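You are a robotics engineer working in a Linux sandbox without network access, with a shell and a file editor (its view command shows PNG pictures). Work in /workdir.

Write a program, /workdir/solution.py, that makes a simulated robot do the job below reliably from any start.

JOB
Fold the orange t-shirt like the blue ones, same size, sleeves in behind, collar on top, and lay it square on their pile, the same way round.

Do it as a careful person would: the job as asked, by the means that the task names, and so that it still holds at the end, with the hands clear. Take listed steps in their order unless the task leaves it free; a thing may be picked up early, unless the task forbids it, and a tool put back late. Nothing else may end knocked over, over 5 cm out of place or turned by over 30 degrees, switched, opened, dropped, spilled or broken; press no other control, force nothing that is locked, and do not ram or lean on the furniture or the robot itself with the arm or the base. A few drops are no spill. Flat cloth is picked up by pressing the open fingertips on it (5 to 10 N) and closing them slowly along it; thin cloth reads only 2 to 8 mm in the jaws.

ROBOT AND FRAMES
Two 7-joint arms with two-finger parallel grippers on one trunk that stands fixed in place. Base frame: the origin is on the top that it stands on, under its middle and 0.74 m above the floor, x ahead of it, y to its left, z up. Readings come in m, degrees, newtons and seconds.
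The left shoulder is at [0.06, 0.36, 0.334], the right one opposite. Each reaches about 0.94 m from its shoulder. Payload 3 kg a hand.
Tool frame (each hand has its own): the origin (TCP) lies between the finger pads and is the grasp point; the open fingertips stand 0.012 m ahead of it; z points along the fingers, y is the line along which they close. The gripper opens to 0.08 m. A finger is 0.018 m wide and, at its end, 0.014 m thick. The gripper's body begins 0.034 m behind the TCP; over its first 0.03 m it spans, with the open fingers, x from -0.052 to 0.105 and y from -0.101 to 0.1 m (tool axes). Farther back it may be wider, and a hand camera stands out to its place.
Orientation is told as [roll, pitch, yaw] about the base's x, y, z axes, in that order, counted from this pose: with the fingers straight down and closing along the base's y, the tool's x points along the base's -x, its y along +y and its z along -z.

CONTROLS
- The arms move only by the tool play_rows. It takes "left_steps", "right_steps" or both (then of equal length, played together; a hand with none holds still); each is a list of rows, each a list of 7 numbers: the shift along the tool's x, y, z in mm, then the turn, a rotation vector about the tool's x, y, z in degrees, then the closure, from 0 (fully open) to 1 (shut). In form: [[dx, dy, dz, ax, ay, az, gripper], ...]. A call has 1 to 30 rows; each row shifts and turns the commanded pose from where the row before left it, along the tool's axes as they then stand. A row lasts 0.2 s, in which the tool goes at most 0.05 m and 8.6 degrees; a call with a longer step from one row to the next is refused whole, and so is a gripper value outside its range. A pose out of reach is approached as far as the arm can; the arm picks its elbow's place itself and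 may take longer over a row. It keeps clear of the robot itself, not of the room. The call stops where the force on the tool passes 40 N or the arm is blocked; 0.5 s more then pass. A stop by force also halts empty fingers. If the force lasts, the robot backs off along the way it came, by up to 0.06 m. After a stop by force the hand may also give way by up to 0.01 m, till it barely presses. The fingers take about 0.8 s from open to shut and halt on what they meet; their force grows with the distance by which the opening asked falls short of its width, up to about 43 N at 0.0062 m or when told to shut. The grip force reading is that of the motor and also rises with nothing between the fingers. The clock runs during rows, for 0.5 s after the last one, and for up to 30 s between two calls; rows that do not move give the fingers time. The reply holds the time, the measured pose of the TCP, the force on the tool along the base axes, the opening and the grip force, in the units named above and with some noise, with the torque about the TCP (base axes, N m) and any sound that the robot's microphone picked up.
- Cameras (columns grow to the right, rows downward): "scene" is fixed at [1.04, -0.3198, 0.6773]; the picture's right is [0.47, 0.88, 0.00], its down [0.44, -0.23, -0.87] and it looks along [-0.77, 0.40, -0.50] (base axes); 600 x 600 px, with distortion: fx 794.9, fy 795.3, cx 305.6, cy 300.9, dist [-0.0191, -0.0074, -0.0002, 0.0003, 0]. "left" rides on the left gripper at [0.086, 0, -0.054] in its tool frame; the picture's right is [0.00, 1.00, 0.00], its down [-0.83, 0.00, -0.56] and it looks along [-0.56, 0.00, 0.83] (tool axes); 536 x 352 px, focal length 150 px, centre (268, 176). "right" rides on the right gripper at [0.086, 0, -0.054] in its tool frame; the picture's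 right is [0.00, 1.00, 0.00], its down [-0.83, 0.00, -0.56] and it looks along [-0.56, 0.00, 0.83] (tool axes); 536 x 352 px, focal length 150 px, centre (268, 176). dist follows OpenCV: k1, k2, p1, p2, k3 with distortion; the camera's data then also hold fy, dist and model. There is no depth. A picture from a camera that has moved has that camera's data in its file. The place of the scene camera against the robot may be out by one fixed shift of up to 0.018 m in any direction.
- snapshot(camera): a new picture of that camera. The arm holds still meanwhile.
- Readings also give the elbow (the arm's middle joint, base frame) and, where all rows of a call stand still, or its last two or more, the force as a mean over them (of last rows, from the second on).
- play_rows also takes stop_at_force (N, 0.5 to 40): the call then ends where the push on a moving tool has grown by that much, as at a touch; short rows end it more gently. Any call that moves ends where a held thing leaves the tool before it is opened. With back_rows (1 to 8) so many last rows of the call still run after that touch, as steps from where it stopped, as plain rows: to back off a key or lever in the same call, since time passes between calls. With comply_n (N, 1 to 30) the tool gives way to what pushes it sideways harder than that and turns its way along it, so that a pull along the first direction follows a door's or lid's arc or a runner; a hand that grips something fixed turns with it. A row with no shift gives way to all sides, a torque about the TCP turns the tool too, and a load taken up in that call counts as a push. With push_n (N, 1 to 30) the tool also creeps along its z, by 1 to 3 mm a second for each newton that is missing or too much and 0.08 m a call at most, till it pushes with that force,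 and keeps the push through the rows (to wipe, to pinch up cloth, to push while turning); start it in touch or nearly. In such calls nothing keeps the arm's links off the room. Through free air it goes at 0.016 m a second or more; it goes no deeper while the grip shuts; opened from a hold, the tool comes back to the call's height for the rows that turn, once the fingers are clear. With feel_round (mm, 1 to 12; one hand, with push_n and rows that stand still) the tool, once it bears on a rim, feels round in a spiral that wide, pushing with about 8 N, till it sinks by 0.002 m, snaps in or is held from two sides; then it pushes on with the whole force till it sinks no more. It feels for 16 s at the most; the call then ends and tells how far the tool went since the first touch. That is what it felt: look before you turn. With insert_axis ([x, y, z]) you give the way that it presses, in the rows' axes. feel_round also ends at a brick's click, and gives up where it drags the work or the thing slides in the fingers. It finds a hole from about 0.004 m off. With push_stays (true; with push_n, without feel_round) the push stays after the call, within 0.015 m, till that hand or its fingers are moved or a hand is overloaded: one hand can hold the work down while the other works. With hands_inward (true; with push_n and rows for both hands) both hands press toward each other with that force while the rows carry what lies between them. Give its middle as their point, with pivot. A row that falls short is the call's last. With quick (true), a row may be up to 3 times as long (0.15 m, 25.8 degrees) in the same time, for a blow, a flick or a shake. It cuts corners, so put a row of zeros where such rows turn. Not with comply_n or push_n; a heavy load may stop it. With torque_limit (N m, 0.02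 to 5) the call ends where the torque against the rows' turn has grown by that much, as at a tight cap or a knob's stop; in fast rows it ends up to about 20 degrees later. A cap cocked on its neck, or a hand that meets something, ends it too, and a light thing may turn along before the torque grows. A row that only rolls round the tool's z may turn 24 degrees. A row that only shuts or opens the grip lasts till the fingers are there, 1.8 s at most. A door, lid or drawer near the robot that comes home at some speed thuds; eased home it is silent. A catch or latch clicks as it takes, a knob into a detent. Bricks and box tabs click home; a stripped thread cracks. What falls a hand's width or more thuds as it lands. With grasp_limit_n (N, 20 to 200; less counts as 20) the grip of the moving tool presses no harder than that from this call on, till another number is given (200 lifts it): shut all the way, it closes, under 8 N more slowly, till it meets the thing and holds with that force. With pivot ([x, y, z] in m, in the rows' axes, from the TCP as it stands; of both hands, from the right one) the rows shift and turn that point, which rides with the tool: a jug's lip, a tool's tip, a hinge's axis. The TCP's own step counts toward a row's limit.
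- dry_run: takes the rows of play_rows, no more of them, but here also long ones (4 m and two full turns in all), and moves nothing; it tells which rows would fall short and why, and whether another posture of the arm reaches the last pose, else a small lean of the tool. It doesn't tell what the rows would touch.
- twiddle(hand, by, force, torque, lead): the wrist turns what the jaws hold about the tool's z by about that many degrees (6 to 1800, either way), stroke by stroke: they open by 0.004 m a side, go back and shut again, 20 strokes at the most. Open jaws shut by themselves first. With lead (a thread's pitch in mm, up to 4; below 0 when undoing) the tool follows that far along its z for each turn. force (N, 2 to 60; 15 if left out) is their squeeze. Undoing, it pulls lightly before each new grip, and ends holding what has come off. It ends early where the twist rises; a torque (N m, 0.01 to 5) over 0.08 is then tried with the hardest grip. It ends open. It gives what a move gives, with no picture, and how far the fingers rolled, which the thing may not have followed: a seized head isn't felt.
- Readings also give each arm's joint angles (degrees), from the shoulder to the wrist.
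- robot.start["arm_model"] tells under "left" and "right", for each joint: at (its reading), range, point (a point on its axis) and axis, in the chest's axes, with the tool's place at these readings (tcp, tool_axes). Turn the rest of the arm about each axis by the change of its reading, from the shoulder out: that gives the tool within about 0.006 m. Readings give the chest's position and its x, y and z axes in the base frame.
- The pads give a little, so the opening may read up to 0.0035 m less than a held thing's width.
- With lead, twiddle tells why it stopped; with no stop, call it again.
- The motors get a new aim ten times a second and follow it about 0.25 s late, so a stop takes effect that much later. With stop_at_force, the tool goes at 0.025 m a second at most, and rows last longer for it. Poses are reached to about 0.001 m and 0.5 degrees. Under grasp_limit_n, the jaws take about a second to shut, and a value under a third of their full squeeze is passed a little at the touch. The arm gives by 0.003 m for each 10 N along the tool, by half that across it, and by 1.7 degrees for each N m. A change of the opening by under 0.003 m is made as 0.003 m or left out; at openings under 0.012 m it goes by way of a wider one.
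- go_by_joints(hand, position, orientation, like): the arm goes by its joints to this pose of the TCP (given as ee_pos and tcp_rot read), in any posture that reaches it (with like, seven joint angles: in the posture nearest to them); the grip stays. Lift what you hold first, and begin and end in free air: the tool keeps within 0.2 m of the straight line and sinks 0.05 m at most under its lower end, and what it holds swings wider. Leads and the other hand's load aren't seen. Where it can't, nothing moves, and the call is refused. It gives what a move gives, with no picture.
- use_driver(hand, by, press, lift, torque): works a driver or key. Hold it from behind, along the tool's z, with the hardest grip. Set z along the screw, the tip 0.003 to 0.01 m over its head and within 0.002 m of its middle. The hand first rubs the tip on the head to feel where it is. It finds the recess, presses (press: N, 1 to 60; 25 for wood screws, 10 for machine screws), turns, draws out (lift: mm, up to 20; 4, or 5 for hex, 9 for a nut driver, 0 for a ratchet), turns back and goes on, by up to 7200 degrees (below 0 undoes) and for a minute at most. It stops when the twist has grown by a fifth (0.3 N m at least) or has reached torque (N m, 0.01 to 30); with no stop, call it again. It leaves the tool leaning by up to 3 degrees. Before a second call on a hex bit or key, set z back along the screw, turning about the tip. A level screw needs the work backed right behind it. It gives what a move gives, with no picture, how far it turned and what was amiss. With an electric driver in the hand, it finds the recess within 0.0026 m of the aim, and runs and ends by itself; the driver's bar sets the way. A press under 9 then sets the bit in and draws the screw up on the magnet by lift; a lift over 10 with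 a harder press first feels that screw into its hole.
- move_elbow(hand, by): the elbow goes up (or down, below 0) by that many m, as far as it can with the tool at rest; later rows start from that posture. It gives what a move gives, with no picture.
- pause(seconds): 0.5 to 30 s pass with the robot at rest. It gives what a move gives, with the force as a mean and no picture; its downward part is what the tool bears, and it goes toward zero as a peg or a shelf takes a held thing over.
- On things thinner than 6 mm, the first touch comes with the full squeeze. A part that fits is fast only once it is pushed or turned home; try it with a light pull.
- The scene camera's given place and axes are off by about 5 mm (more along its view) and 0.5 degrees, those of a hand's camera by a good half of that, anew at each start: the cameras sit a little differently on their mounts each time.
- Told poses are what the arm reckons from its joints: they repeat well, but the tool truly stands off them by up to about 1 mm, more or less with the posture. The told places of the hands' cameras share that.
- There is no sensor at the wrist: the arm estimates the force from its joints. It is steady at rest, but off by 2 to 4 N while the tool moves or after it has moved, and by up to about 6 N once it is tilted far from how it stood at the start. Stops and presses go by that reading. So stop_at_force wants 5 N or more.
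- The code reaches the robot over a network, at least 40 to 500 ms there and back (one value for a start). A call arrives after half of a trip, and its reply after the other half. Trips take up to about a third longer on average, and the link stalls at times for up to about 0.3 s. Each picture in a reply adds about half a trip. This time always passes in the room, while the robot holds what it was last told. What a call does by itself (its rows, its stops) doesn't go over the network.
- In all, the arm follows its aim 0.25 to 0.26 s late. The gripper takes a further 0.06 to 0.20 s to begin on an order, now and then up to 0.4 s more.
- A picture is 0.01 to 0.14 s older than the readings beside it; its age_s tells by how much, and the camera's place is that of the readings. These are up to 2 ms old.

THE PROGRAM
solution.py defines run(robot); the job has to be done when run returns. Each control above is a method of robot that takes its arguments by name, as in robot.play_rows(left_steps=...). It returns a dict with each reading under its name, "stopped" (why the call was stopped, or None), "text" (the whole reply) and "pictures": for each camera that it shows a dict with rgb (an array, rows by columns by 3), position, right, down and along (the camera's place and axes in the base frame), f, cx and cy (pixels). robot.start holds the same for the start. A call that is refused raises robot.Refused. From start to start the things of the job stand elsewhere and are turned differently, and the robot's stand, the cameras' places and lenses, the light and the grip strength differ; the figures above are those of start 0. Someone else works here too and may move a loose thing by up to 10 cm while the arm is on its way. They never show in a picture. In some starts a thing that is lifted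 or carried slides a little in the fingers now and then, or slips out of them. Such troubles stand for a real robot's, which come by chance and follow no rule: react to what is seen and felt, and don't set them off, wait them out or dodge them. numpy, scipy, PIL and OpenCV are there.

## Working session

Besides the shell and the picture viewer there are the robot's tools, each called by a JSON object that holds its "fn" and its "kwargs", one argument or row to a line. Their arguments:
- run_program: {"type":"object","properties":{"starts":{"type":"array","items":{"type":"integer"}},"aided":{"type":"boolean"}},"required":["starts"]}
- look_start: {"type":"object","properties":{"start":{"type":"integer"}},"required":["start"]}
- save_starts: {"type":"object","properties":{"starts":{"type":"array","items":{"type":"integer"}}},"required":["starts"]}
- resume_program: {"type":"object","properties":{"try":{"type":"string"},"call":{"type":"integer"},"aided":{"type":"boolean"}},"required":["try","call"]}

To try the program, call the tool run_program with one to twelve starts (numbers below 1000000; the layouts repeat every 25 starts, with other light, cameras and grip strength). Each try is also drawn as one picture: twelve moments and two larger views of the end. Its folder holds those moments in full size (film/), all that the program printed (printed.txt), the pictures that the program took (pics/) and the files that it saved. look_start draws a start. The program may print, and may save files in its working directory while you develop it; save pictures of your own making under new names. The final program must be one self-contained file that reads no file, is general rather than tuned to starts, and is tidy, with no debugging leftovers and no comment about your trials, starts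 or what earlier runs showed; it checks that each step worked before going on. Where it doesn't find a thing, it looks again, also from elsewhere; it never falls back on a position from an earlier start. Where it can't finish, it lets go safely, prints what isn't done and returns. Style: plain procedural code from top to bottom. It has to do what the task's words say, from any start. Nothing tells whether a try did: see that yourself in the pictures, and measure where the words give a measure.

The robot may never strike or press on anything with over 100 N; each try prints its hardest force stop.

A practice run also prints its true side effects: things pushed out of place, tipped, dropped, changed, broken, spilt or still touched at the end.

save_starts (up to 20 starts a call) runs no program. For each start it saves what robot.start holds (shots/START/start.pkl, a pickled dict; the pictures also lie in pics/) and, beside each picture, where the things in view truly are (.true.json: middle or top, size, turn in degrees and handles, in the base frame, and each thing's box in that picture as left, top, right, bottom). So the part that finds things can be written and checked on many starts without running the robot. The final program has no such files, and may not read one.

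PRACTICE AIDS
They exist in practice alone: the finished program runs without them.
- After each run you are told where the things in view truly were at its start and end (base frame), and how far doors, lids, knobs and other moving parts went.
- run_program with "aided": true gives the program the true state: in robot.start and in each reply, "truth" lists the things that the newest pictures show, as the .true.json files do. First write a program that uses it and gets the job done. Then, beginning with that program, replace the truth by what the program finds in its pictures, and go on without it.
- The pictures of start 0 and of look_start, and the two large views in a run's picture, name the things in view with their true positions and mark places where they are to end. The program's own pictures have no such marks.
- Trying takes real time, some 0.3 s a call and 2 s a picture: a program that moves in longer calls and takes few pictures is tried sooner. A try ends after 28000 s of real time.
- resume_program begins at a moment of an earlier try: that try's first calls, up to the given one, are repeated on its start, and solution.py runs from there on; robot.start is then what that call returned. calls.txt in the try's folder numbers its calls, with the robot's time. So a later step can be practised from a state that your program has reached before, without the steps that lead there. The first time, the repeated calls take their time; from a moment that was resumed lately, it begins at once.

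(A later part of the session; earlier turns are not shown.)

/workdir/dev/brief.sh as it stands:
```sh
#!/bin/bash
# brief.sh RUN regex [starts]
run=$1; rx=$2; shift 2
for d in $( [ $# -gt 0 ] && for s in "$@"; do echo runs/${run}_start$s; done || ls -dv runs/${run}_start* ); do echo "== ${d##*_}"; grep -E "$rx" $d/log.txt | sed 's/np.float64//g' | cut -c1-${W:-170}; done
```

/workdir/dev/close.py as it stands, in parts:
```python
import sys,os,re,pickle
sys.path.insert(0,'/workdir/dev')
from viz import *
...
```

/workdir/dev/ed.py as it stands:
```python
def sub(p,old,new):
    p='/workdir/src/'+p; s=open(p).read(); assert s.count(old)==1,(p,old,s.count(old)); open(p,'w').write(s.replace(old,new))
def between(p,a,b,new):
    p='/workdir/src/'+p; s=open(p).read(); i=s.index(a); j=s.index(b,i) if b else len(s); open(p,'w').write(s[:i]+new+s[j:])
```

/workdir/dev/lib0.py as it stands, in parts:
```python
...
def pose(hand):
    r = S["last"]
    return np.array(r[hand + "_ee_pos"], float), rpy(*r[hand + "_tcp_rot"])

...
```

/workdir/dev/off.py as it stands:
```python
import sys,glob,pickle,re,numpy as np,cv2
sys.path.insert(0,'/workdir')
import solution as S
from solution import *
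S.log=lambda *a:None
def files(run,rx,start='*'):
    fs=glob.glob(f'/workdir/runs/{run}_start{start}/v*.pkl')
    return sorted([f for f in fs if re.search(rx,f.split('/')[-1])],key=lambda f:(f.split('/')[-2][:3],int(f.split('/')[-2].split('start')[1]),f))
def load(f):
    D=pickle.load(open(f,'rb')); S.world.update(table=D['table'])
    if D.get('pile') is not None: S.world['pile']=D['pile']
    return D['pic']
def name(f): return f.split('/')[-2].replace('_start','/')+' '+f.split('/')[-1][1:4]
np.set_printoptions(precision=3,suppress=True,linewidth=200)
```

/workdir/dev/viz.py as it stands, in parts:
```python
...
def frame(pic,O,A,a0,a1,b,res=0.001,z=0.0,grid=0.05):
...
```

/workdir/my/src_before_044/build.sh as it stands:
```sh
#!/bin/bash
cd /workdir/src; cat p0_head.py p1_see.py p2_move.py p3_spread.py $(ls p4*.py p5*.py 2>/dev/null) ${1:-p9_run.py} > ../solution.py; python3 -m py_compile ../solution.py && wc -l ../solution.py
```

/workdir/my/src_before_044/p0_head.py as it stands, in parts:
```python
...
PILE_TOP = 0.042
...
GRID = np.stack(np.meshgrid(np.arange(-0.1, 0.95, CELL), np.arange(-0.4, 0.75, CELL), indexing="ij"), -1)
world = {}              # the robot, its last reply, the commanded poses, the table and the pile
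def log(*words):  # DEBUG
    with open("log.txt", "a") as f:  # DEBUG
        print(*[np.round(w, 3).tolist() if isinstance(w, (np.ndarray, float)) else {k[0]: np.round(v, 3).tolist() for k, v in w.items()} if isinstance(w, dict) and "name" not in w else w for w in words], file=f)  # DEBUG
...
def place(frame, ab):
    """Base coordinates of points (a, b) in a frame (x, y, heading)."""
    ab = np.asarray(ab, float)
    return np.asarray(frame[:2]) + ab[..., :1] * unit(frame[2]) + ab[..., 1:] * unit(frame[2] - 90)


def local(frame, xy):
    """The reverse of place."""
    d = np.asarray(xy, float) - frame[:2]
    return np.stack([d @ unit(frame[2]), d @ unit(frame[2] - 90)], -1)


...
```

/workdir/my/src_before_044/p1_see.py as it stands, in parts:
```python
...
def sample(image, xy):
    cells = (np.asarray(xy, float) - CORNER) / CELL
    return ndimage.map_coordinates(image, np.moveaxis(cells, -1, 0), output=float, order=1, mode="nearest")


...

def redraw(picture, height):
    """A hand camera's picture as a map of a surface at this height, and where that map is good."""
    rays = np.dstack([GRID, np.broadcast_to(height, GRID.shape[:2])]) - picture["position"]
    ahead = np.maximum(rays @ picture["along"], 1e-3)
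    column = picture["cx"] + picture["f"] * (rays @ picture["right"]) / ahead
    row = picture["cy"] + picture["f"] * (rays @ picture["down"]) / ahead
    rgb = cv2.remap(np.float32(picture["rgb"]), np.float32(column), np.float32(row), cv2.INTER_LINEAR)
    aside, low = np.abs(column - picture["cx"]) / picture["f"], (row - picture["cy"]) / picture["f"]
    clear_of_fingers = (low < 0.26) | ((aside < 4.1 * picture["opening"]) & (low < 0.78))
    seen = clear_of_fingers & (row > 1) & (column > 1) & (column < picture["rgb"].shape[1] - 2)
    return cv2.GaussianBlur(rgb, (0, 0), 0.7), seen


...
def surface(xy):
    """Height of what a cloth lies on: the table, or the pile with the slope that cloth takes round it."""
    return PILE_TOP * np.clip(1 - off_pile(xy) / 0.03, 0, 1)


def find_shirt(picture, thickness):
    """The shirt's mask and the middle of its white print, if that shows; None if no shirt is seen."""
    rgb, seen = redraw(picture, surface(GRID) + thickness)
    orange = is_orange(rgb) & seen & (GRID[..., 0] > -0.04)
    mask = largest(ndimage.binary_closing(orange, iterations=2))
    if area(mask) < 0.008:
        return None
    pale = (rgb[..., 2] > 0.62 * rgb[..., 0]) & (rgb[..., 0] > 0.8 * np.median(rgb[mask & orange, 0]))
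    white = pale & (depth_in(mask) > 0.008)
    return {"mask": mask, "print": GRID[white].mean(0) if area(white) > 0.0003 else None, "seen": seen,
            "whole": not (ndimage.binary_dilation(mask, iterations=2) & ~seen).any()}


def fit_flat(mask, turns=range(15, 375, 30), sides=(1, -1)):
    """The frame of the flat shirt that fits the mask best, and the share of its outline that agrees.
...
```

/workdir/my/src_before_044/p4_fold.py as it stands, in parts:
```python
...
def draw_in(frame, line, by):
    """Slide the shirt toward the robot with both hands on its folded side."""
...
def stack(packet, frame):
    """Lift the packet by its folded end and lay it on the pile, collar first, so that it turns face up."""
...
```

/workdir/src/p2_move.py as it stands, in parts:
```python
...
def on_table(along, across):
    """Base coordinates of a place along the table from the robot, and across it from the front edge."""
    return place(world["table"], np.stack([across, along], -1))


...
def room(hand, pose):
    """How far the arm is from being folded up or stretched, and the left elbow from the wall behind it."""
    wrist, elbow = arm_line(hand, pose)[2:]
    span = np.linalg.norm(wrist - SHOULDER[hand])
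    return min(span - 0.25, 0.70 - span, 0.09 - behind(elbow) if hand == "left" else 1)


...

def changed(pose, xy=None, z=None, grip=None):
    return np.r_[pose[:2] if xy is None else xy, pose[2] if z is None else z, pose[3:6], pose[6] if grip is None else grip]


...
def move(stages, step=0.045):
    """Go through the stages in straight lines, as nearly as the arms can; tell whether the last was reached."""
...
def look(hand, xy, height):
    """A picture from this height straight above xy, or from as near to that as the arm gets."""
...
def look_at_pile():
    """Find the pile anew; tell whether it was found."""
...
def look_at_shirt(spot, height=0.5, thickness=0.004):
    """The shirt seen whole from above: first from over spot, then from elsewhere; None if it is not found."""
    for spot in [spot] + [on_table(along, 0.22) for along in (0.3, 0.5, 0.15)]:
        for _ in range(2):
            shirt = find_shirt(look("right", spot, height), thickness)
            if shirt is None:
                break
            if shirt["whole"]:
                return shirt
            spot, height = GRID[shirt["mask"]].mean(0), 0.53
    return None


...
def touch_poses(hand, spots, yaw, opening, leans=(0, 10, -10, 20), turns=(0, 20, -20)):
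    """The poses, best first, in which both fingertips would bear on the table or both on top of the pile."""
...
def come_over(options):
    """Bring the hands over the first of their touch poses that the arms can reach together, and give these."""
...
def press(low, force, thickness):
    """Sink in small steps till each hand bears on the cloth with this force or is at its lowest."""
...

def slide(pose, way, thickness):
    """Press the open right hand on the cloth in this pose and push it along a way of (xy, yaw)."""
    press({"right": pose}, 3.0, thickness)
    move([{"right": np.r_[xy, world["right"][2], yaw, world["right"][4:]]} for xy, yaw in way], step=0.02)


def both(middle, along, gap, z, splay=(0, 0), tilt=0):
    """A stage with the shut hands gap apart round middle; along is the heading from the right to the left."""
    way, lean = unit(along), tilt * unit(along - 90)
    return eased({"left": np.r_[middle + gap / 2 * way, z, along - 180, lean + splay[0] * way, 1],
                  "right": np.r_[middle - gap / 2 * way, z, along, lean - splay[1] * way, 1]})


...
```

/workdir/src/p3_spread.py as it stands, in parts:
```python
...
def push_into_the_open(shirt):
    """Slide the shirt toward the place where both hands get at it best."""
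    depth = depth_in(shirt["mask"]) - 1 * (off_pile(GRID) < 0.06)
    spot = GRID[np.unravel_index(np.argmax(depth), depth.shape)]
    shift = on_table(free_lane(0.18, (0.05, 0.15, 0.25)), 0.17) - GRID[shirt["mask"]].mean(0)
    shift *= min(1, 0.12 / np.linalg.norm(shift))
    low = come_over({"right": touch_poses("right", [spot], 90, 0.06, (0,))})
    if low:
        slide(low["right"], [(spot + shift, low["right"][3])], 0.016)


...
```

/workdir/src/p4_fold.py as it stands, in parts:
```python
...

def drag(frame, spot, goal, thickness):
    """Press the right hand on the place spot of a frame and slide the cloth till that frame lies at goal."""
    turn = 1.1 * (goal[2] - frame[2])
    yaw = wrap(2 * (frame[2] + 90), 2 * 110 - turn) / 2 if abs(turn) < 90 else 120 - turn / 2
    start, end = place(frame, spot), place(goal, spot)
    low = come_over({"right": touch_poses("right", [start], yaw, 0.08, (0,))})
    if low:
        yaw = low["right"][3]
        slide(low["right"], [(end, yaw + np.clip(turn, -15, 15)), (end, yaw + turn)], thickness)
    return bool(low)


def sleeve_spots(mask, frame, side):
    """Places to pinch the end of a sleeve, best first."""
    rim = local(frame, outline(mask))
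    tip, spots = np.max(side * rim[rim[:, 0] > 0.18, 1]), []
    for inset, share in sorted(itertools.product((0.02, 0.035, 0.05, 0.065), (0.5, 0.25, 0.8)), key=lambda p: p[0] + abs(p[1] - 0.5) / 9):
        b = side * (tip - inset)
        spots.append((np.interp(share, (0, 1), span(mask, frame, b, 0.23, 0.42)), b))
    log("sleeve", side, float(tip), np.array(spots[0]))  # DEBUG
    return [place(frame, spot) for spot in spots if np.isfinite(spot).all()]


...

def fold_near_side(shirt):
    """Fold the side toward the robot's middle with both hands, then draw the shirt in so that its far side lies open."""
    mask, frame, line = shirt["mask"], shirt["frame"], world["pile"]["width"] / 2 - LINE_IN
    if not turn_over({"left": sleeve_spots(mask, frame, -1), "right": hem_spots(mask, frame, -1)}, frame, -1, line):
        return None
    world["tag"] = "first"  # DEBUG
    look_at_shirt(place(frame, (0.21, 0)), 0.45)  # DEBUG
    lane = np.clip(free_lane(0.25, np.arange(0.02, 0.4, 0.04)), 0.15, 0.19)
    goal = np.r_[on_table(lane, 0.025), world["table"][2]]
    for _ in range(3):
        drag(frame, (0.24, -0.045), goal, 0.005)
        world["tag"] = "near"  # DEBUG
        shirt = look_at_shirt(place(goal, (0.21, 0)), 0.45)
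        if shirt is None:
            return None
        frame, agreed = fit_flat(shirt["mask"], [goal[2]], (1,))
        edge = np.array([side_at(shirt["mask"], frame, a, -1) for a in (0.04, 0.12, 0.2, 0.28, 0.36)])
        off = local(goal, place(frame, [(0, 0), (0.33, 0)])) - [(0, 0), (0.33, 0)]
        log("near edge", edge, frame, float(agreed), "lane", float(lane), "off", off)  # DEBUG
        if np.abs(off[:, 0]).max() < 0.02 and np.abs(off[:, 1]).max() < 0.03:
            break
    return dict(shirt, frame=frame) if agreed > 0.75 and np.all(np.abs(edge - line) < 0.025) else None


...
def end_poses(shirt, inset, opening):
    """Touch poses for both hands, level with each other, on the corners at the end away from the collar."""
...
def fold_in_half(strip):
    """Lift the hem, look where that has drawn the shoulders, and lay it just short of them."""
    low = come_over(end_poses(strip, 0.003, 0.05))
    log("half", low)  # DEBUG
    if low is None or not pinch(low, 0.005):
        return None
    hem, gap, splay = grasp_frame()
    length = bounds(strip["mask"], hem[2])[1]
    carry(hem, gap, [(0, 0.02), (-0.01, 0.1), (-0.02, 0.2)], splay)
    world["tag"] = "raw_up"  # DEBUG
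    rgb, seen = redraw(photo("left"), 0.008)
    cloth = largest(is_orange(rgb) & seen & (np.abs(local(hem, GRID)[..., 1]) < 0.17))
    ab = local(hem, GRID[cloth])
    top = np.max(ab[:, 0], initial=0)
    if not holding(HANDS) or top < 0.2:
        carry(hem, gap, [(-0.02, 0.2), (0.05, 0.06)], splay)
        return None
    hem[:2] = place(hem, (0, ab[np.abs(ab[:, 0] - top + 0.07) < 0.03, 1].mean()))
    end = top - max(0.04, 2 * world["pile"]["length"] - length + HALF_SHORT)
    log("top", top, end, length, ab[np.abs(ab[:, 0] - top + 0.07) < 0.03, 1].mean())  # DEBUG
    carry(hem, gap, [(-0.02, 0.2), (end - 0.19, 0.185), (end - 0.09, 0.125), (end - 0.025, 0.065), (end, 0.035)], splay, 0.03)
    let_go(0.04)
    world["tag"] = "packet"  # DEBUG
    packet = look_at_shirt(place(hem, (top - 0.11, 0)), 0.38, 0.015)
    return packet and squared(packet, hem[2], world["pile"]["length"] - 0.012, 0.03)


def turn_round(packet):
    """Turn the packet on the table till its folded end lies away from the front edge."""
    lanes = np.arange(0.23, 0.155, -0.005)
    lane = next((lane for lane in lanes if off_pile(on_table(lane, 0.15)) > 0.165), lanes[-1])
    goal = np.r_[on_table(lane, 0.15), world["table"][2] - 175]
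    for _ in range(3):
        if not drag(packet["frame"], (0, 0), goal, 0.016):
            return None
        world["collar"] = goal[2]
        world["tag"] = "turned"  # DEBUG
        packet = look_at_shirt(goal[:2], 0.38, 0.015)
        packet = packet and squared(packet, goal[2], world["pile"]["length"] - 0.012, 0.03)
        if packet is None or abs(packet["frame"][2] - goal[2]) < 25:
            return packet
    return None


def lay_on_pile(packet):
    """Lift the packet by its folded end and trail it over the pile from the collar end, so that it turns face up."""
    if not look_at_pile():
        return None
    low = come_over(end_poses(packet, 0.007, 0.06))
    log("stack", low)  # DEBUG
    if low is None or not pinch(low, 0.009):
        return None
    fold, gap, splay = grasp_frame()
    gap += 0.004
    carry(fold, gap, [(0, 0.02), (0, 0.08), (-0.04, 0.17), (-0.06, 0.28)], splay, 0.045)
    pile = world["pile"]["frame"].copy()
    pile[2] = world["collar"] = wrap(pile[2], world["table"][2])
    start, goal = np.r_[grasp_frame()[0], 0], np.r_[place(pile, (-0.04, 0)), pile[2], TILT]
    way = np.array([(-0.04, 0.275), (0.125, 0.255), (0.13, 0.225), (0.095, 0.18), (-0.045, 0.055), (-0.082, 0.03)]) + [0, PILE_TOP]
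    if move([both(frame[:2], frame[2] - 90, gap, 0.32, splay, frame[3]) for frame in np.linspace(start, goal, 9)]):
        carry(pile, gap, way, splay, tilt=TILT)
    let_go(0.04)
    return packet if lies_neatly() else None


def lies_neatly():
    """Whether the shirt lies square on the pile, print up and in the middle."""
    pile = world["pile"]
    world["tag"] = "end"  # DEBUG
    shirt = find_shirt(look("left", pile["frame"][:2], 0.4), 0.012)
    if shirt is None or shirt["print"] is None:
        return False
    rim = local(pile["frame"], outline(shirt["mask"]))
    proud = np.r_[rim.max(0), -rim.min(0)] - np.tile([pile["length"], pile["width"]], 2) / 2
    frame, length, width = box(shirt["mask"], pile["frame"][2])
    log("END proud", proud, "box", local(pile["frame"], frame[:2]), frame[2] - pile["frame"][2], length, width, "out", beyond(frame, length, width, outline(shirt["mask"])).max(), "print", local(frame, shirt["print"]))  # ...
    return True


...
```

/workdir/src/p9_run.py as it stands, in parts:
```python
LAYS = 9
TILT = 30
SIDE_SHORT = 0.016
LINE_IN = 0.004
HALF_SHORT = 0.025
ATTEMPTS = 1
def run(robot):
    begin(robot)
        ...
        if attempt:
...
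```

View /workdir/my/a.png

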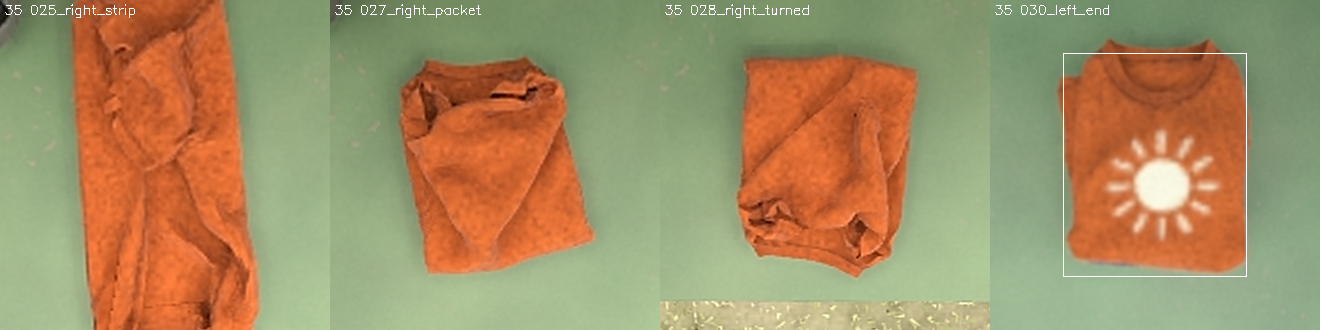

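```bash
cd /workdir; cat > /tmp/e.py <<'E'
import sys; sys.path.insert(0,'/workdir/dev')
from ed import *
between('p2_move.py','def slide(pose, way, thickness):','def both(','''def slide(low, stages, thickness):
    """Press the open hands on the cloth and push it through the stages, at the height where they bear on it."""
    press(low, 3.0, thickness)
    move([{hand: changed(pose, z=world[hand][2]) for hand, pose in stage.items()} for stage in stages], step=0.02)


''')
sub('p2_move.py','''def changed(pose, xy=None, z=None, grip=None):
    return np.r_[pose[:2] if xy is None else xy, pose[2] if z is None else z, pose[3:6], pose[6] if grip is None else grip]
''','''def changed(pose, xy=None, z=None, grip=None, turn=0):
    return np.r_[pose[:2] if xy is None else xy, pose[2] if z is None else z, pose[3] + turn, pose[4:6],
                 pose[6] if grip is None else grip]
''')
sub('p3_spread.py','slide(low["right"], [(spot + shift, low["right"][3])], 0.016)','slide(low, [{"right": changed(low["right"], spot + shift)}], 0.016)')
between('p4_fold.py','def drag(frame','def sleeve_spots','')
sub('p4_fold.py','def fold_near_side(shirt):','''def draw_in(frame, goal):
    """Slide the shirt with both hands on its folded side till its frame lies at goal."""
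    def arrived(pose):
        return changed(pose, place(goal, local(frame, pose[:2])), turn=goal[2] - frame[2])

    options = {}
    for hand, places, yaw in (("left", (0.28, 0.26, 0.24), frame[2] - 180), ("right", (0.085, 0.06), frame[2])):
        poses = touch_poses(hand, [place(frame, (a, -0.045)) for a in places], yaw, 0.04, (0, 10, -10, 20, -20), (0,))
        options[hand] = [pose for pose in poses if min(room(hand, p) for p in np.linspace(pose, arrived(pose), 7)) >= 0]
    low = come_over(options)
    log("draw", low)  # DEBUG
    if low:
        slide(low, [{hand: arrived(pose) for hand, pose in low.items()}], 0.005)


def fold_near_side(shirt):''')
sub('p4_fold.py','drag(frame, (0.24, -0.045), goal, 0.005)','draw_in(frame, goal)')
sub('p4_fold.py','0.15, 0.19)\n    goal = np.r_[on_table(lane, 0.025)','0.165, 0.19)\n    goal = np.r_[on_table(lane, 0.025)')
sub('p4_fold.py','''        if not drag(packet["frame"], (0, 0), goal, 0.016):
            return None
''','''        turn = 1.1 * (goal[2] - packet["frame"][2])
        low = come_over({"right": touch_poses("right", [packet["frame"][:2]], 120 - turn / 2, 0.08, (0,))})
        if low is None:
            return None
        slide(low, [{"right": changed(low["right"], goal[:2], turn=by)} for by in (0, turn)], 0.016)
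''')
sub('p4_fold.py','max(0.04, 2 * world["pile"]["length"] - length + HALF_SHORT)','max(0.028, 2 * world["pile"]["length"] - length + HALF_SHORT)')
sub('p9_run.py','HALF_SHORT = 0.025','HALF_SHORT = 0.005')
sub('p4_fold.py','(-0.045, 0.055), (-0.082, 0.03)','(-0.05, 0.055), (-0.087, 0.03)')
sub('p4_fold.py','find_shirt(look("left", pile["frame"][:2], 0.4), 0.012)','find_shirt(look("left", pile["frame"][:2], 0.4), PILE_TOP + 0.008)')
sub('p1_see.py','def find_shirt(picture, thickness):','def find_shirt(picture, height):')
sub('p1_see.py','redraw(picture, surface(GRID) + thickness)\n    orange','redraw(picture, height)\n    orange')
sub('p2_move.py','find_shirt(look("right", spot, height), thickness)','find_shirt(look("right", spot, height), surface(GRID) + thickness)')
sub('p4_fold.py','world["pile"]["length"] - 0.012, 0.03)\n\n\ndef turn_round','world["pile"]["length"] - 0.025, 0.025)\n\n\ndef turn_round')
sub('p4_fold.py','world["pile"]["length"] - 0.012, 0.03)','world["pile"]["length"] - 0.025, 0.025)')
sub('p4_fold.py','''    if not look_at_pile():
        return None
    low = come_over(end_poses(packet''','''    world["tag"] = "pile"  # DEBUG
    if not look_at_pile():
        return None
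    low = come_over(end_poses(packet''')
E
python3 /tmp/e.py; src/build.sh; grep -A12 "^stack" runs/044_start35/log.txt | dev/mv.sh
```

```text
1096 ../solution.py
stack {l: [0.32,0.10,0.01,-140.21,2.30,1.92,0.25],r: [0.22,0.02,0.01,39.78,-9.22,-7.67,0.25]}
254.8 (l,[0.32,0.10,0.03],[-140,2,2]) (r,[0.22,0.02,0.03],[40,-9,-8]) elb 0.07/0.07 j [21,17,16,-87] [25,26,30,101] ap 0.173
255.9 (l,[0.32,0.10,0.02],[-140,2,2]) (r,[0.22,0.02,0.02],[40,-9,-8]) elb 0.06/0.05 j [24,19,13,-86] [26,27,30,103] ap 0.172
256.7 (l,[0.32,0.10,0.02],[-140,2,2]) (r,[0.22,0.02,0.02],[40,-9,-8]) elb 0.05/0.05 j [24,19,13,-86] [26,27,30,103] ap 0.172
257.5 (l,[0.32,0.10,0.02],[-140,2,2]) (r,[0.22,0.02,0.02],[40,-9,-8]) elb 0.05/0.05 j [25,20,12,-86] [26,28,30,103] ap 0.172
259.7 (l,[0.32,0.10,0.02],[-140,2,2]) (r,[0.22,0.02,0.02],[40,-9,-8]) elb 0.05/0.05 j [24,19,12,-86] [26,28,30,103] ap 0.172
262.3 (l,[0.36,0.06,0.27],[-140,2,2]) (r,[0.25,-0.02,0.27],[40,-9,-8]) elb 0.31/0.32 j [9,-20,33,-110] [32,-33,31,7] ap 0.178
266.8 (l,[0.60,0.42,0.31],[-124,25,-7]) (r,[0.52,0.31,0.31],[56,19,-34]) elb 0.16/0.15 j [-12,16,10,-124] [34,50,26,-13] ap 0.175
271.2 (l,[0.63,0.40,0.08],[-124,28,-8]) (r,[0.55,0.28,0.08],[56,17,-32]) elb 0.07/0.04 j [-10,41,10,-117] [33,69,25,-25] ap 0.175
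272.4 (l,[0.63,0.40,0.08],[-124,28,-8]) (r,[0.55,0.28,0.08],[56,17,-32]) elb 0.07/0.04 j [-10,41,10,-117] [33,69,25,-25] ap 0.175
273.6 (l,[0.63,0.40,0.11],[-124,28,-8]) (r,[0.55,0.28,0.11],[56,17,-32]) elb 0.08/0.05 j [-10,37,10,-118] [33,65,25,-24] ap 0.175
278.4 (r,[0.68,-0.40,0.33],[90,0,0]) elb 0.08/0.05 j [-10,37,10,-118] [-14,14,11,-92] ap 0.705
280.6 (l,[0.52,0.33,0.31],[-90,0,-20]) elb 0.26/0.27 j [-3,-11,13,-70] [-14,14,11,-92] ap 0.622
```

{"fn": "run_program", "kwargs": {
  "starts": [33,46,28,32,36,38,40,42,25,26,29,47]
}}

```text
start 33: the program ran to its end; ended at 341 s after 219 calls; force stops 0; side effects: none; picture: runs/045_start33/film.png
truly, at the start (base frame, m): orange t-shirt middle [0.27, -0.017, 0.026], its own corners (two of the hem, then the upper outer ends) [[0.262, 0.0, 0.001], [0.247, -0.066, 0.001], [0.239, -0.107, 0.005], [0.272, 0.082, 0.001]], the middle of its top edge [0.192, -0.102, 0.001], 24% lying open; folded blue t-shirt middle [0.356, 0.254, 0.031], turned 35.0 degrees; folded blue t-shirt middle [0.36, 0.27, 0.01], turned 32.0 degrees
truly, at the end (base frame, m): orange t-shirt middle [0.239, 0.005, 0.009], its own corners (two of the hem, then the upper outer ends) [[0.394, -0.104, 0.012], [0.354, -0.129, 0.016], [0.113, 0.081, 0.019], [0.158, 0.053, 0.037]], the middle of its top edge [0.112, 0.156, 0.002], 47% lying open; folded blue t-shirt middle [0.356, 0.254, 0.031], turned 35.0 degrees; folded blue t-shirt middle [0.36, 0.27, 0.01], turned 32.0 degrees

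start 46: the program ran to its end; ended at 372 s after 282 calls; force stops 0; side effects: none; picture: runs/045_start46/film.png
truly, at the start (base frame, m): orange t-shirt middle [0.247, 0.047, 0.026], its own corners (two of the hem, then the upper outer ends) [[0.233, 0.059, 0.001], [0.244, -0.007, 0.001], [0.252, -0.048, 0.005], [0.211, 0.139, 0.001]], the middle of its top edge [0.207, -0.061, 0.001], 24% lying open; folded blue t-shirt middle [0.45, 0.21, 0.031], turned 61.0 degrees; folded blue t-shirt middle [0.44, 0.218, 0.01], turned 59.0 degrees
truly, at the end (base frame, m): orange t-shirt middle [0.303, 0.072, 0.011], its own corners (two of the hem, then the upper outer ends) [[0.345, 0.27, 0.002], [0.16, 0.195, 0.002], [0.13, -0.038, 0.001], [0.541, 0.052, 0.009]], the middle of its top edge [0.358, -0.13, 0.005], 79% lying open; folded blue t-shirt middle [0.45, 0.209, 0.031], turned 61.0 degrees; folded blue t-shirt middle [0.44, 0.218, 0.01], turned 59.0 degrees

start 28: the program ran to its end; ended at 347 s after 195 calls; force stops 0; side effects: none; picture: runs/045_start28/film.png
truly, at the start (base frame, m): orange t-shirt middle [0.282, 0.07, 0.026], its own corners (two of the hem, then the upper outer ends) [[0.27, 0.084, 0.001], [0.274, 0.017, 0.001], [0.277, -0.025, 0.005], [0.257, 0.165, 0.001]], the middle of its top edge [0.23, -0.033, 0.001], 24% lying open; folded blue t-shirt middle [0.506, 0.346, 0.031], turned 69.0 degrees; folded blue t-shirt middle [0.499, 0.358, 0.01], turned 66.0 degrees
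truly, at the end (base frame, m): orange t-shirt middle [0.523, 0.341, 0.059], its own corners (two of the hem, then the upper outer ends) [[0.434, 0.319, 0.045], [0.478, 0.401, 0.049], [0.464, 0.346, 0.057], [0.526, 0.372, 0.059]], the middle of its top edge [0.408, 0.389, 0.043], 29% lying open; folded blue t-shirt middle [0.506, 0.346, 0.031], turned 69.0 degrees; folded blue t-shirt middle [0.499, 0.358, 0.01], turned 66.0 degrees

start 32: the program ran to its end; ended at 457 s after 272 calls; force stops 0; side effects: none; picture: runs/045_start32/film.png
truly, at the start (base frame, m): orange t-shirt middle [0.428, 0.144, 0.026], its own corners (two of the hem, then the upper outer ends) [[0.416, 0.159, 0.001], [0.417, 0.092, 0.001], [0.417, 0.05, 0.005], [0.408, 0.241, 0.001]], the middle of its top edge [0.371, 0.045, 0.001], 24% lying open; folded blue t-shirt middle [0.665, 0.395, 0.031], turned 38.0 degrees; folded blue t-shirt middle [0.669, 0.412, 0.01], turned 35.0 degrees
truly, at the end (base frame, m): orange t-shirt middle [0.408, -0.031, 0.015], its own corners (two of the hem, then the upper outer ends) [[0.622, 0.153, 0.008], [0.485, 0.017, 0.002], [0.256, -0.193, 0.028], [0.444, 0.022, 0.001]], the middle of its top edge [0.275, -0.124, 0.012], 29% lying open; folded blue t-shirt middle [0.665, 0.395, 0.031], turned 38.0 degrees; folded blue t-shirt middle [0.669, 0.412, 0.01], turned 35.0 degrees

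start 36: the program ran to its end; ended at 318 s after 193 calls; force stops 0; side effects: none; picture: runs/045_start36/film.png
truly, at the start (base frame, m): orange t-shirt middle [0.268, -0.036, 0.026], its own corners (two of the hem, then the upper outer ends) [[0.26, -0.019, 0.001], [0.244, -0.084, 0.001], [0.235, -0.125, 0.005], [0.271, 0.063, 0.001]], the middle of its top edge [0.188, -0.119, 0.001], 24% lying open; folded blue t-shirt middle [0.481, 0.207, 0.031], turned 46.0 degrees; folded blue t-shirt middle [0.479, 0.22, 0.01], turned 43.0 degrees
truly, at the end (base frame, m): orange t-shirt middle [0.489, 0.194, 0.056], its own corners (two of the hem, then the upper outer ends) [[0.385, 0.205, 0.047], [0.482, 0.316, 0.057], [0.475, 0.202, 0.051], [0.425, 0.177, 0.065]], the middle of its top edge [0.416, 0.289, 0.043], 30% lying open; folded blue t-shirt middle [0.481, 0.206, 0.031], turned 46.0 degrees; folded blue t-shirt middle [0.479, 0.22, 0.01], turned 43.0 degrees

start 38: the program ran to its end; ended at 408 s after 226 calls; force stops 0; side effects: none; picture: runs/045_start38/film.png
truly, at the start (base frame, m): orange t-shirt middle [0.424, 0.089, 0.026], its own corners (two of the hem, then the upper outer ends) [[0.419, 0.107, 0.001], [0.391, 0.047, 0.001], [0.373, 0.008, 0.005], [0.448, 0.184, 0.001]], the middle of its top edge [0.329, 0.024, 0.001], 24% lying open; folded blue t-shirt middle [0.619, 0.354, 0.031], turned 40.0 degrees; folded blue t-shirt middle [0.622, 0.37, 0.01], turned 37.0 degrees
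truly, at the end (base frame, m): orange t-shirt middle [0.631, 0.333, 0.058], its own corners (two of the hem, then the upper outer ends) [[0.49, 0.327, 0.019], [0.618, 0.408, 0.049], [0.642, 0.368, 0.071], [0.675, 0.373, 0.057]], the middle of its top edge [0.555, 0.43, 0.043], 27% lying open; folded blue t-shirt middle [0.619, 0.354, 0.031], turned 40.0 degrees; folded blue t-shirt middle [0.622, 0.37, 0.01], turned 37.0 degrees

start 40: the program ran to its end; ended at 220 s after 124 calls; force stops 0; side effects: none; picture: runs/045_start40/film.png
truly, at the start (base frame, m): orange t-shirt middle [0.331, 0.115, 0.026], its own corners (two of the hem, then the upper outer ends) [[0.323, 0.132, 0.001], [0.309, 0.066, 0.001], [0.301, 0.025, 0.005], [0.332, 0.214, 0.001]], the middle of its top edge [0.255, 0.03, 0.001], 24% lying open; folded blue t-shirt middle [0.529, 0.412, 0.031], turned 72.0 degrees; folded blue t-shirt middle [0.524, 0.425, 0.01], turned 69.0 degrees
truly, at the end (base frame, m): orange t-shirt middle [0.283, 0.044, 0.007], its own corners (two of the hem, then the upper outer ends) [[0.491, 0.009, 0.021], [0.363, -0.116, 0.012], [0.198, 0.129, 0.028], [0.352, 0.259, 0.009]], the middle of its top edge [0.119, 0.155, 0.002], 65% lying open; folded blue t-shirt middle [0.529, 0.412, 0.031], turned 72.0 degrees; folded blue t-shirt middle [0.524, 0.425, 0.01], turned 69.0 degrees

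start 42: the program ran to its end; ended at 331 s after 203 calls; force stops 0; side effects: none; picture: runs/045_start42/film.png
truly, at the start (base frame, m): orange t-shirt middle [0.31, 0.085, 0.026], its own corners (two of the hem, then the upper outer ends) [[0.305, 0.104, 0.001], [0.279, 0.042, 0.001], [0.264, 0.003, 0.005], [0.329, 0.182, 0.001]], the middle of its top edge [0.219, 0.016, 0.001], 24% lying open; folded blue t-shirt middle [0.537, 0.408, 0.031], turned 16.0 degrees; folded blue t-shirt middle [0.54, 0.415, 0.01], turned 13.0 degrees
truly, at the end (base frame, m): orange t-shirt middle [0.549, 0.394, 0.058], its own corners (two of the hem, then the upper outer ends) [[0.414, 0.466, 0.042], [0.604, 0.476, 0.047], [0.525, 0.459, 0.052], [0.588, 0.406, 0.048]], the middle of its top edge [0.509, 0.507, 0.043], 28% lying open; folded blue t-shirt middle [0.537, 0.408, 0.031], turned 16.0 degrees; folded blue t-shirt middle [0.54, 0.415, 0.01], turned 13.0 degrees

start 25: the program ran to its end; ended at 315 s after 171 calls; force stops 0; side effects: none; picture: runs/045_start25/film.png
truly, at the start (base frame, m): orange t-shirt middle [0.247, -0.043, 0.026], its own corners (two of the hem, then the upper outer ends) [[0.24, -0.026, 0.001], [0.221, -0.09, 0.001], [0.211, -0.131, 0.005], [0.254, 0.055, 0.001]], the middle of its top edge [0.164, -0.123, 0.001], 24% lying open; folded blue t-shirt middle [0.373, 0.261, 0.031], turned 66.0 degrees; folded blue t-shirt middle [0.365, 0.271, 0.01], turned 63.0 degrees
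truly, at the end (base frame, m): orange t-shirt middle [0.242, -0.005, 0.01], its own corners (two of the hem, then the upper outer ends) [[0.381, -0.118, 0.008], [0.356, -0.16, 0.018], [0.139, 0.035, 0.009], [0.234, 0.013, 0.027]], the middle of its top edge [0.112, 0.145, 0.002], 47% lying open; folded blue t-shirt middle [0.373, 0.261, 0.031], turned 66.0 degrees

start 26: the program ran to its end; ended at 366 s after 216 calls; force stops 0; side effects: none; picture: runs/045_start26/film.png
truly, at the start (base frame, m): orange t-shirt middle [0.253, 0.049, 0.026], its own corners (two of the hem, then the upper outer ends) [[0.247, 0.068, 0.001], [0.223, 0.006, 0.001], [0.207, -0.034, 0.005], [0.271, 0.147, 0.001]], the middle of its top edge [0.162, -0.021, 0.001], 24% lying open; folded blue t-shirt middle [0.495, 0.166, 0.031], turned 50.0 degrees; folded blue t-shirt middle [0.489, 0.179, 0.01], turned 47.0 degrees
truly, at the end (base frame, m): orange t-shirt middle [0.339, -0.024, 0.018], its own corners (two of the hem, then the upper outer ends) [[0.507, 0.042, 0.036], [0.365, 0.033, 0.001], [0.216, -0.222, 0.014], [0.434, 0.08, 0.001]], the middle of its top edge [0.323, -0.12, 0.002], 28% lying open; folded blue t-shirt middle [0.495, 0.166, 0.031], turned 50.0 degrees; folded blue t-shirt middle [0.489, 0.179, 0.01], turned 47.0 degrees

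start 29: the program ran to its end; ended at 166 s after 107 calls; force stops 0; side effects: none; picture: runs/045_start29/film.png
truly, at the start (base frame, m): orange t-shirt middle [0.372, 0.044, 0.026], its own corners (two of the hem, then the upper outer ends) [[0.368, 0.062, 0.001], [0.339, 0.002, 0.001], [0.322, -0.036, 0.005], [0.396, 0.14, 0.001]], the middle of its top edge [0.277, -0.021, 0.001], 24% lying open; folded blue t-shirt middle [0.542, 0.295, 0.031], turned 17.0 degrees; folded blue t-shirt middle [0.544, 0.303, 0.01], turned 14.0 degrees
truly, at the end (base frame, m): orange t-shirt middle [0.272, 0.045, 0.007], its own corners (two of the hem, then the upper outer ends) [[0.453, -0.002, 0.025], [0.357, -0.151, 0.009], [0.215, 0.143, 0.022], [0.356, 0.252, 0.007]], the middle of its top edge [0.119, 0.175, 0.002], 65% lying open; folded blue t-shirt middle [0.542, 0.295, 0.031], turned 17.0 degrees; folded blue t-shirt middle [0.544, 0.303, 0.01], turned 14.0 degrees

start 47: the program ran to its end; ended at 223 s after 157 calls; force stops 0; side effects: none; picture: runs/045_start47/film.png
truly, at the start (base frame, m): orange t-shirt middle [0.275, -0.012, 0.026], its own corners (two of the hem, then the upper outer ends) [[0.264, 0.004, 0.001], [0.257, -0.062, 0.001], [0.254, -0.104, 0.005], [0.265, 0.087, 0.001]], the middle of its top edge [0.207, -0.105, 0.001], 24% lying open; folded blue t-shirt middle [0.449, 0.184, 0.031], turned 65.0 degrees; folded blue t-shirt middle [0.44, 0.194, 0.01], turned 62.0 degrees
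truly, at the end (base frame, m): orange t-shirt middle [0.227, 0.012, 0.009], its own corners (two of the hem, then the upper outer ends) [[0.368, -0.122, 0.015], [0.349, -0.14, 0.009], [0.17, 0.133, 0.013], [0.187, 0.064, 0.028]], the middle of its top edge [0.092, 0.153, 0.002], 49% lying open
```

```bash
cd /workdir; W=150 dev/brief.sh 045 '^(RESULT|near edge|edges|box|top|END|ABORT|shirt)' | sed 's/, /,/g' | awk '/^shirt/{printf "%s/%s ", $2, $NF; next} {print}'
```

```text
== start25
0.034/0.0 ABORT
0.063/0.178 0.103/0.718 0.125/0.906 near edge [0.093,0.092,0.091,0.089,0.087] [0.375,-0.155,132.189] 1.0 lane 0.165 off [[-0.006,-0.01],[-0.006,0.007]]
edges [[0.074,0.08,0.082,0.082,0.078],[0.102,0.105,0.101,0.081,0.068]]
box [0.252,-0.008,134.376] 0.404 0.176 out 0.014 in -0.023 [0.422,0.187]
RESULT False 314.1
== start26
0.035/0.0 0.05/0.03 0.05/0.0 0.049/0.287 0.048/0.337 0.037/0.129 0.036/0.262 0.038/0.203 0.039/0.267 0.042/0.193 RESULT False 364.3
== start28
0.033/0.0 0.06/0.134 0.113/0.911 ABORT
near edge [0.079,0.078,0.079,0.083,0.084] [0.379,-0.133,129.973] 0.944 lane 0.19 off [[0.001,-0.016],[-0.0,0.013]]
edges [[0.063,0.068,0.076,0.083,0.082],[0.101,0.102,0.097,0.098,0.092]]
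box [0.262,0.025,132.827] 0.399 0.173 out 0.011 in -0.02 [0.418,0.187]
top 0.289 0.246 0.418 -0.007
box [0.269,0.011,133.737] 0.202 0.179 out 0.009 in -0.017 [0.214,0.187]
box [0.338,-0.004,-51.78] 0.203 0.179 out 0.008 in -0.016 [0.215,0.186]
END proud [0.002,0.004,0.007,0.007] box [-0.005,-0.0] 0.326 0.226 0.193 out 0.007 print [-0.033,0.002]
RESULT True 346.8
== start29
0.035/0.0 0.062/0.213 0.125/0.99 near edge [0.075,0.065,0.067,0.068,0.062] [0.388,-0.136,132.312] 0.952 lane 0.19 off [[-0.001,-0.012],[-0.002,0.004]]
RESULT False 166.1
== start32
0.035/0.0 ABORT
0.031/0.0 0.04/0.193 0.04/0.188 0.042/0.149 0.044/0.149 0.042/0.173 0.049/0.168 0.041/0.168 0.04/0.173 RESULT False 456.3
== start33
0.035/0.0 0.06/0.188 0.08/0.51 0.112/0.822 0.127/0.97 near edge [0.084,0.086,0.092,0.099,0.104] [0.368,-0.154,129.53] 1.0 lane 0.165 off [[-0.003,-0.014],[-0.005,0.018]]
edges [[0.064,0.073,0.086,0.097,0.104],[0.104,0.095,0.089,0.087,0.079]]
box [0.245,-0.0,135.298] 0.402 0.175 out 0.013 in -0.011 [0.425,0.19]
RESULT False 340.6
== start36
0.034/0.0 0.063/0.223 0.113/0.916 near edge [0.096,0.097,0.097,0.098,0.1] [0.381,-0.148,134.24] 1.0 lane 0.165 off [[-0.008,-0.0],[-0.008,0.004]]
edges [[0.078,0.084,0.09,0.094,0.098],[0.106,0.106,0.102,0.096,0.092]]
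box [0.249,-0.003,137.397] 0.398 0.19 out 0.014 in -0.018 [0.425,0.195]
top 0.278 0.249 0.425 -0.001
ABORT
box [0.261,-0.017,137.231] 0.193 0.197 out 0.008 in -0.019 [0.206,0.208]
box [0.336,-0.012,-52.105] 0.196 0.196 out 0.008 in -0.018 [0.208,0.209]
END proud [0.003,0.019,0.003,0.016] box [-0.004,0.001] -2.074 0.219 0.203 out 0.009 print [-0.03,0.0]
RESULT True 317.6
== start38
0.036/0.0 0.064/0.134 0.083/0.406 0.138/1.0 near edge [0.081,0.087,0.088,0.085,0.08] [0.394,-0.138,134.225] 0.992 lane 0.19 off [[-0.004,-0.009],[-0.004,-0.004]]
edges [[0.065,0.068,0.071,0.066,0.063],[0.102,0.095,0.098,0.095,0.094]]
box [0.259,0.022,134.663] 0.426 0.165 out 0.009 in -0.018 [0.446,0.173]
top 0.323 0.295 0.446 -0.017
box [0.251,0.009,130.41] 0.205 0.171 out 0.014 in -0.015 [0.222,0.177]
box [0.356,-0.009,-45.235] 0.209 0.172 out 0.011 in -0.012 [0.222,0.177]
END proud [-0.002,-0.003,0.011,0.026] box [-0.011,-0.009] -0.573 0.224 0.183 out 0.02 print [-0.03,0.01]
RESULT True 407.4
== start40
0.034/0.0 0.06/0.099 0.118/0.965 near edge [0.076,0.073,0.069,0.068,0.062] [0.412,-0.099,130.936] 1.0 lane 0.19 off [[-0.002,0.032],[-0.003,0.055]]
near edge [0.074,0.074,0.071,0.07,0.064] [0.387,-0.121,133.983] 1.0 lane 0.19 off [[0.001,-0.002],[0.001,0.003]]
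RESULT False 219.7
== start42
0.035/0.0 0.059/0.05 0.124/0.98 ABORT
near edge [0.083,0.081,0.082,0.081,0.075] [0.387,-0.133,135.422] 1.0 lane 0.19 off [[-0.005,-0.011],[-0.005,-0.013]]
edges [[0.066,0.071,0.072,0.07,0.061],[0.093,0.096,0.094,0.092,0.08]]
box [0.256,0.011,135.699] 0.402 0.162 out 0.01 in -0.019 [0.418,0.17]
top 0.286 0.251 0.418 -0.012
ABORT
box [0.255,-0.009,129.249] 0.203 0.167 out 0.009 in -0.013 [0.216,0.175]
box [0.326,-0.003,-49.99] 0.206 0.166 out 0.006 in -0.012 [0.215,0.172]
END proud [0.003,0.022,0.007,0.018] box [-0.005,0.006] 8.124 0.218 0.193 out 0.017 print [-0.031,-0.019]
RESULT True 330.6
== start46
0.035/0.0 0.065/0.188 0.106/0.807 0.097/0.673 0.09/0.525 0.083/0.495 0.091/0.421 0.108/0.649 ABORT
ABORT
ABORT for elbow
ABORT for elbow
0.06/0.134 0.06/0.059 RESULT False 370.4
== start47
0.034/0.0 0.065/0.223 0.121/0.97 near edge [0.091,0.092,0.09,0.094,0.095] [0.383,-0.17,128.123] 0.984 lane 0.165 off [[-0.025,-0.015],[-0.028,0.025]]
near edge [0.077,0.083,0.087,0.095,0.1] [0.367,-0.16,130.97] 1.0 lane 0.165 off [[-0.007,-0.019],[-0.007,0.004]]
edges [[0.07,0.077,0.08,0.087,0.086],[0.099,0.101,0.092,0.092,0.085]]
box [0.238,-0.001,134.108] 0.414 0.176 out 0.014 in -0.016 [0.433,0.186]
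RESULT False 222.6
```

```bash
cd /workdir; FLOW=1 SEL=-3: WIN=0.0,0.58,-0.43,0.13 python3 dev/sheet.py 045 'spread|first|near|corner|strip' 0.0028 6 33 25 47 40 29 46
```

```text
(no output)
```

View /workdir/my/a.png

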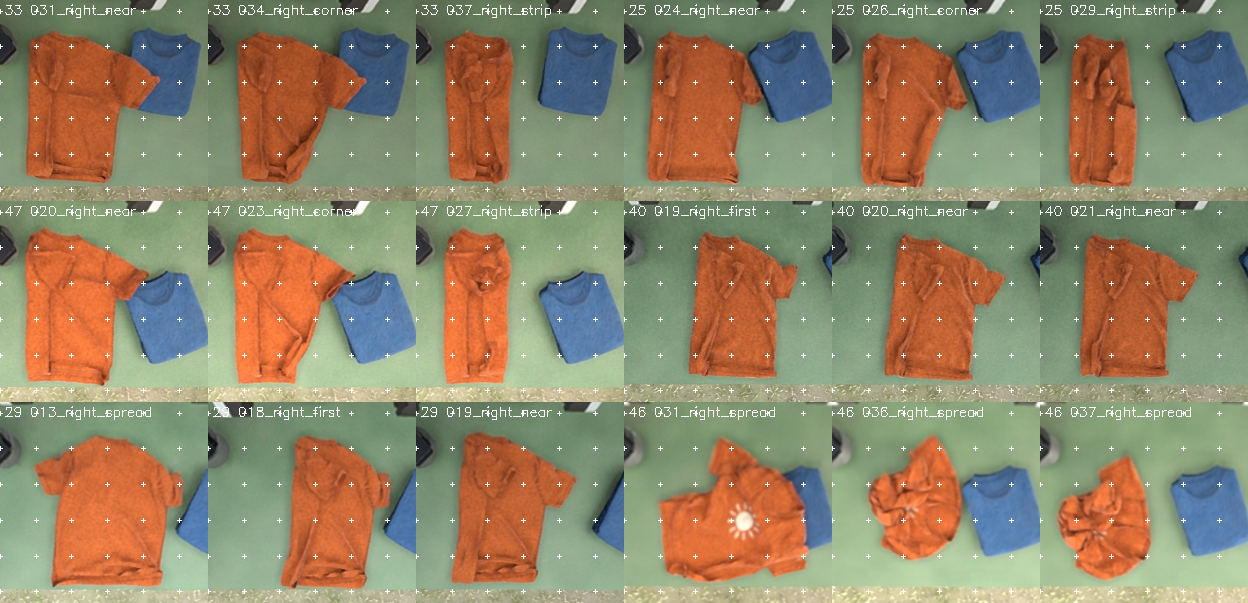

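```bash
cd /workdir; W=220 dev/brief.sh 045 '^(half)' 25 33 47; W=60 dev/brief.sh 045 '^(more|sleeve)' 29 40 36 33 38 42| tr '\n' ';' | sed 's/== /\n/g; s/more //g; s/, /,/g'; echo; H=0.16 python3 dev/close.py 045 'strip|packet|right_turned|end' 240 4 28 36 38 42
```

```text
== start25
half None
== start33
half None
== start47
half None

start29;sleeve -1 0.208 [0.309,-0.188];left 0.025 [0.308,-0.023];left 0.014 [0.308,0.002];left 0.009 [0.308,0.015];right 0.002 [0.023,-0.073];
start40;sleeve -1 0.199 [0.274,-0.179];left 0.058 [0.274,-0.032];left -0.016 [0.274,0.026];right 0.016 [0.03,-0.075];right -0.003 [0.03,-0.059];
start36;sleeve -1 0.207 [0.291,-0.187];left 0.011 [0.291,-0.026];left 0.003 [0.291,-0.015];right 0.015 [0.029,-0.082];right 0.003 [0.029,-0.067];right 0.015 [0.027,0.069];right -0.013 [0.027,0.054];sleeve 1 0.208 [0.28,0.188];right -0.002 [0.285,0.04];
start33;sleeve -1 0.216 [0.307,-0.196];left 0.01 [0.307,-0.012];left -0.004 [0.307,-0.002];right 0.016 [0.029,-0.072];right 0.009 [0.029,-0.056];right -0.005 [0.029,-0.047];right 0.011 [0.027,0.064];right -0.0 [0.027,0.052];sleeve 1 0.232 [0.28,0.212];right 0.029 [0.28,-0.005];right 0.005 [0.28,-0.034];
start38;sleeve -1 0.207 [0.334,-0.187];left 0.014 [0.334,-0.023];left 0.006 [0.334,-0.01];right -0.005 [0.028,-0.065];right 0.002 [0.026,0.067];sleeve 1 0.236 [0.297,0.216];right 0.034 [0.297,-0.006];right -0.002 [0.297,-0.04];
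start42;sleeve -1 0.195 [0.28,-0.175];left 0.032 [0.28,-0.033];left 0.003 [0.28,-0.001];right 0.021 [0.03,-0.071];right 0.002 [0.03,-0.05];right -0.022 [0.025,0.065];sleeve 1 0.238 [0.259,0.218];right 0.012 [0.259,-0.01];right 0.009 [0.259,-0.022];right 0.0 [0.259,-0.031];
```

View /workdir/my/a.png

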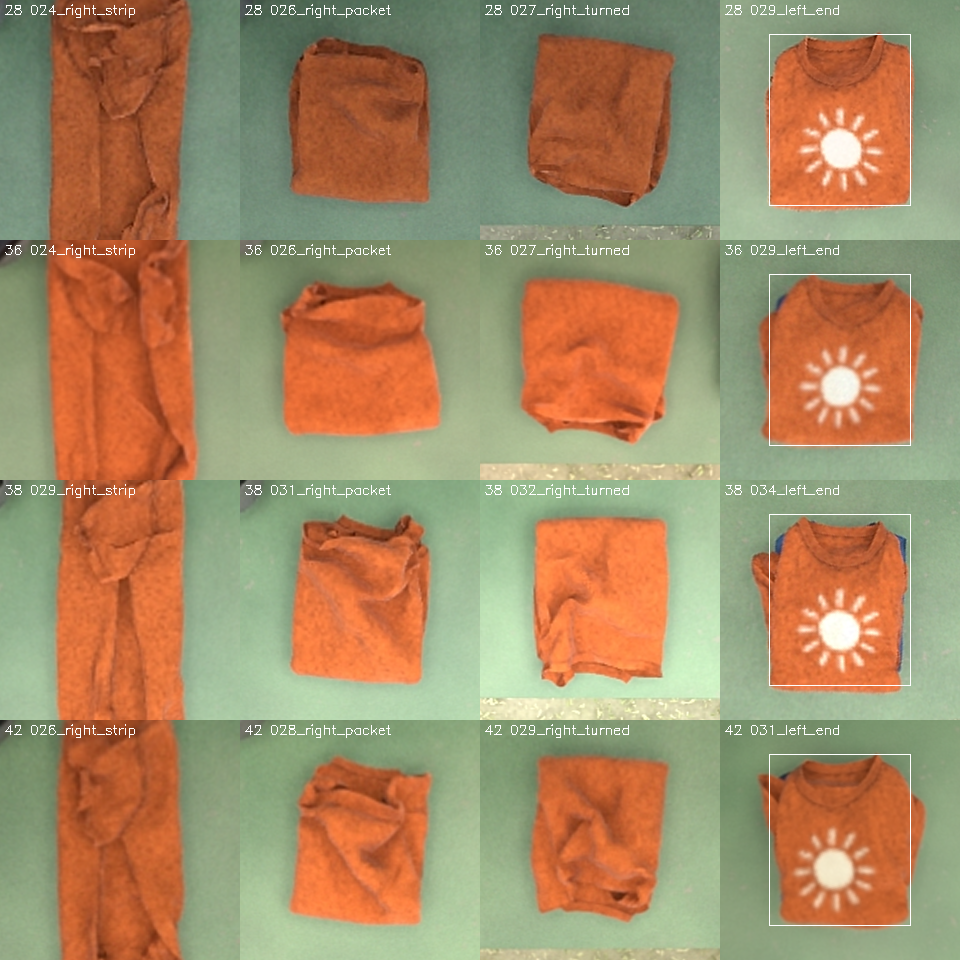

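```bash
cd /workdir; cat > /tmp/t.py <<'E'
import sys; sys.path.insert(0,'/workdir/dev')
from off import *
ims=[]
for s in (29,40,36):
    fs=files('045','left_raw_fold',s); sp=files('045','spread',s)[-1]
    fr=fit_flat(find_shirt(load(sp),surface(GRID)+0.004)['mask'],[135])[0]
    for f in [sp,fs[0],fs[-1],files('045','first',s)[-1],files('045','near',s)[-1]]:
        rgb,seen=redraw(load(f),0.012 if 'raw' in f else 0.005); rgb=rgb*(0.4+0.6*seen[...,None])
        ab=np.stack(np.meshgrid(np.arange(0.47,0.15,-0.0016),np.arange(-0.26,0.14,0.0016),indexing='ij'),-1)
        im=np.dstack([sample(rgb[...,k],place(fr,ab)) for k in (2,1,0)]).astype(np.uint8).copy()
        for b in (-0.089,0): im[:,int((b+0.26)/0.0016)]=255
        cv2.putText(im,name(f),(4,14),0,0.45,(255,255,255),1); ims.append(im)
cv2.imwrite('/workdir/my/b.png',np.vstack([np.hstack(ims[k:k+5]) for k in range(0,15,5)]))
E
python3 /tmp/t.py; FLOW=1 WIN=-0.02,0.62,-0.45,0.13 python3 dev/sheet.py 045 'spread' 0.0048 10 26 32 46
```

```text
(no output)
```

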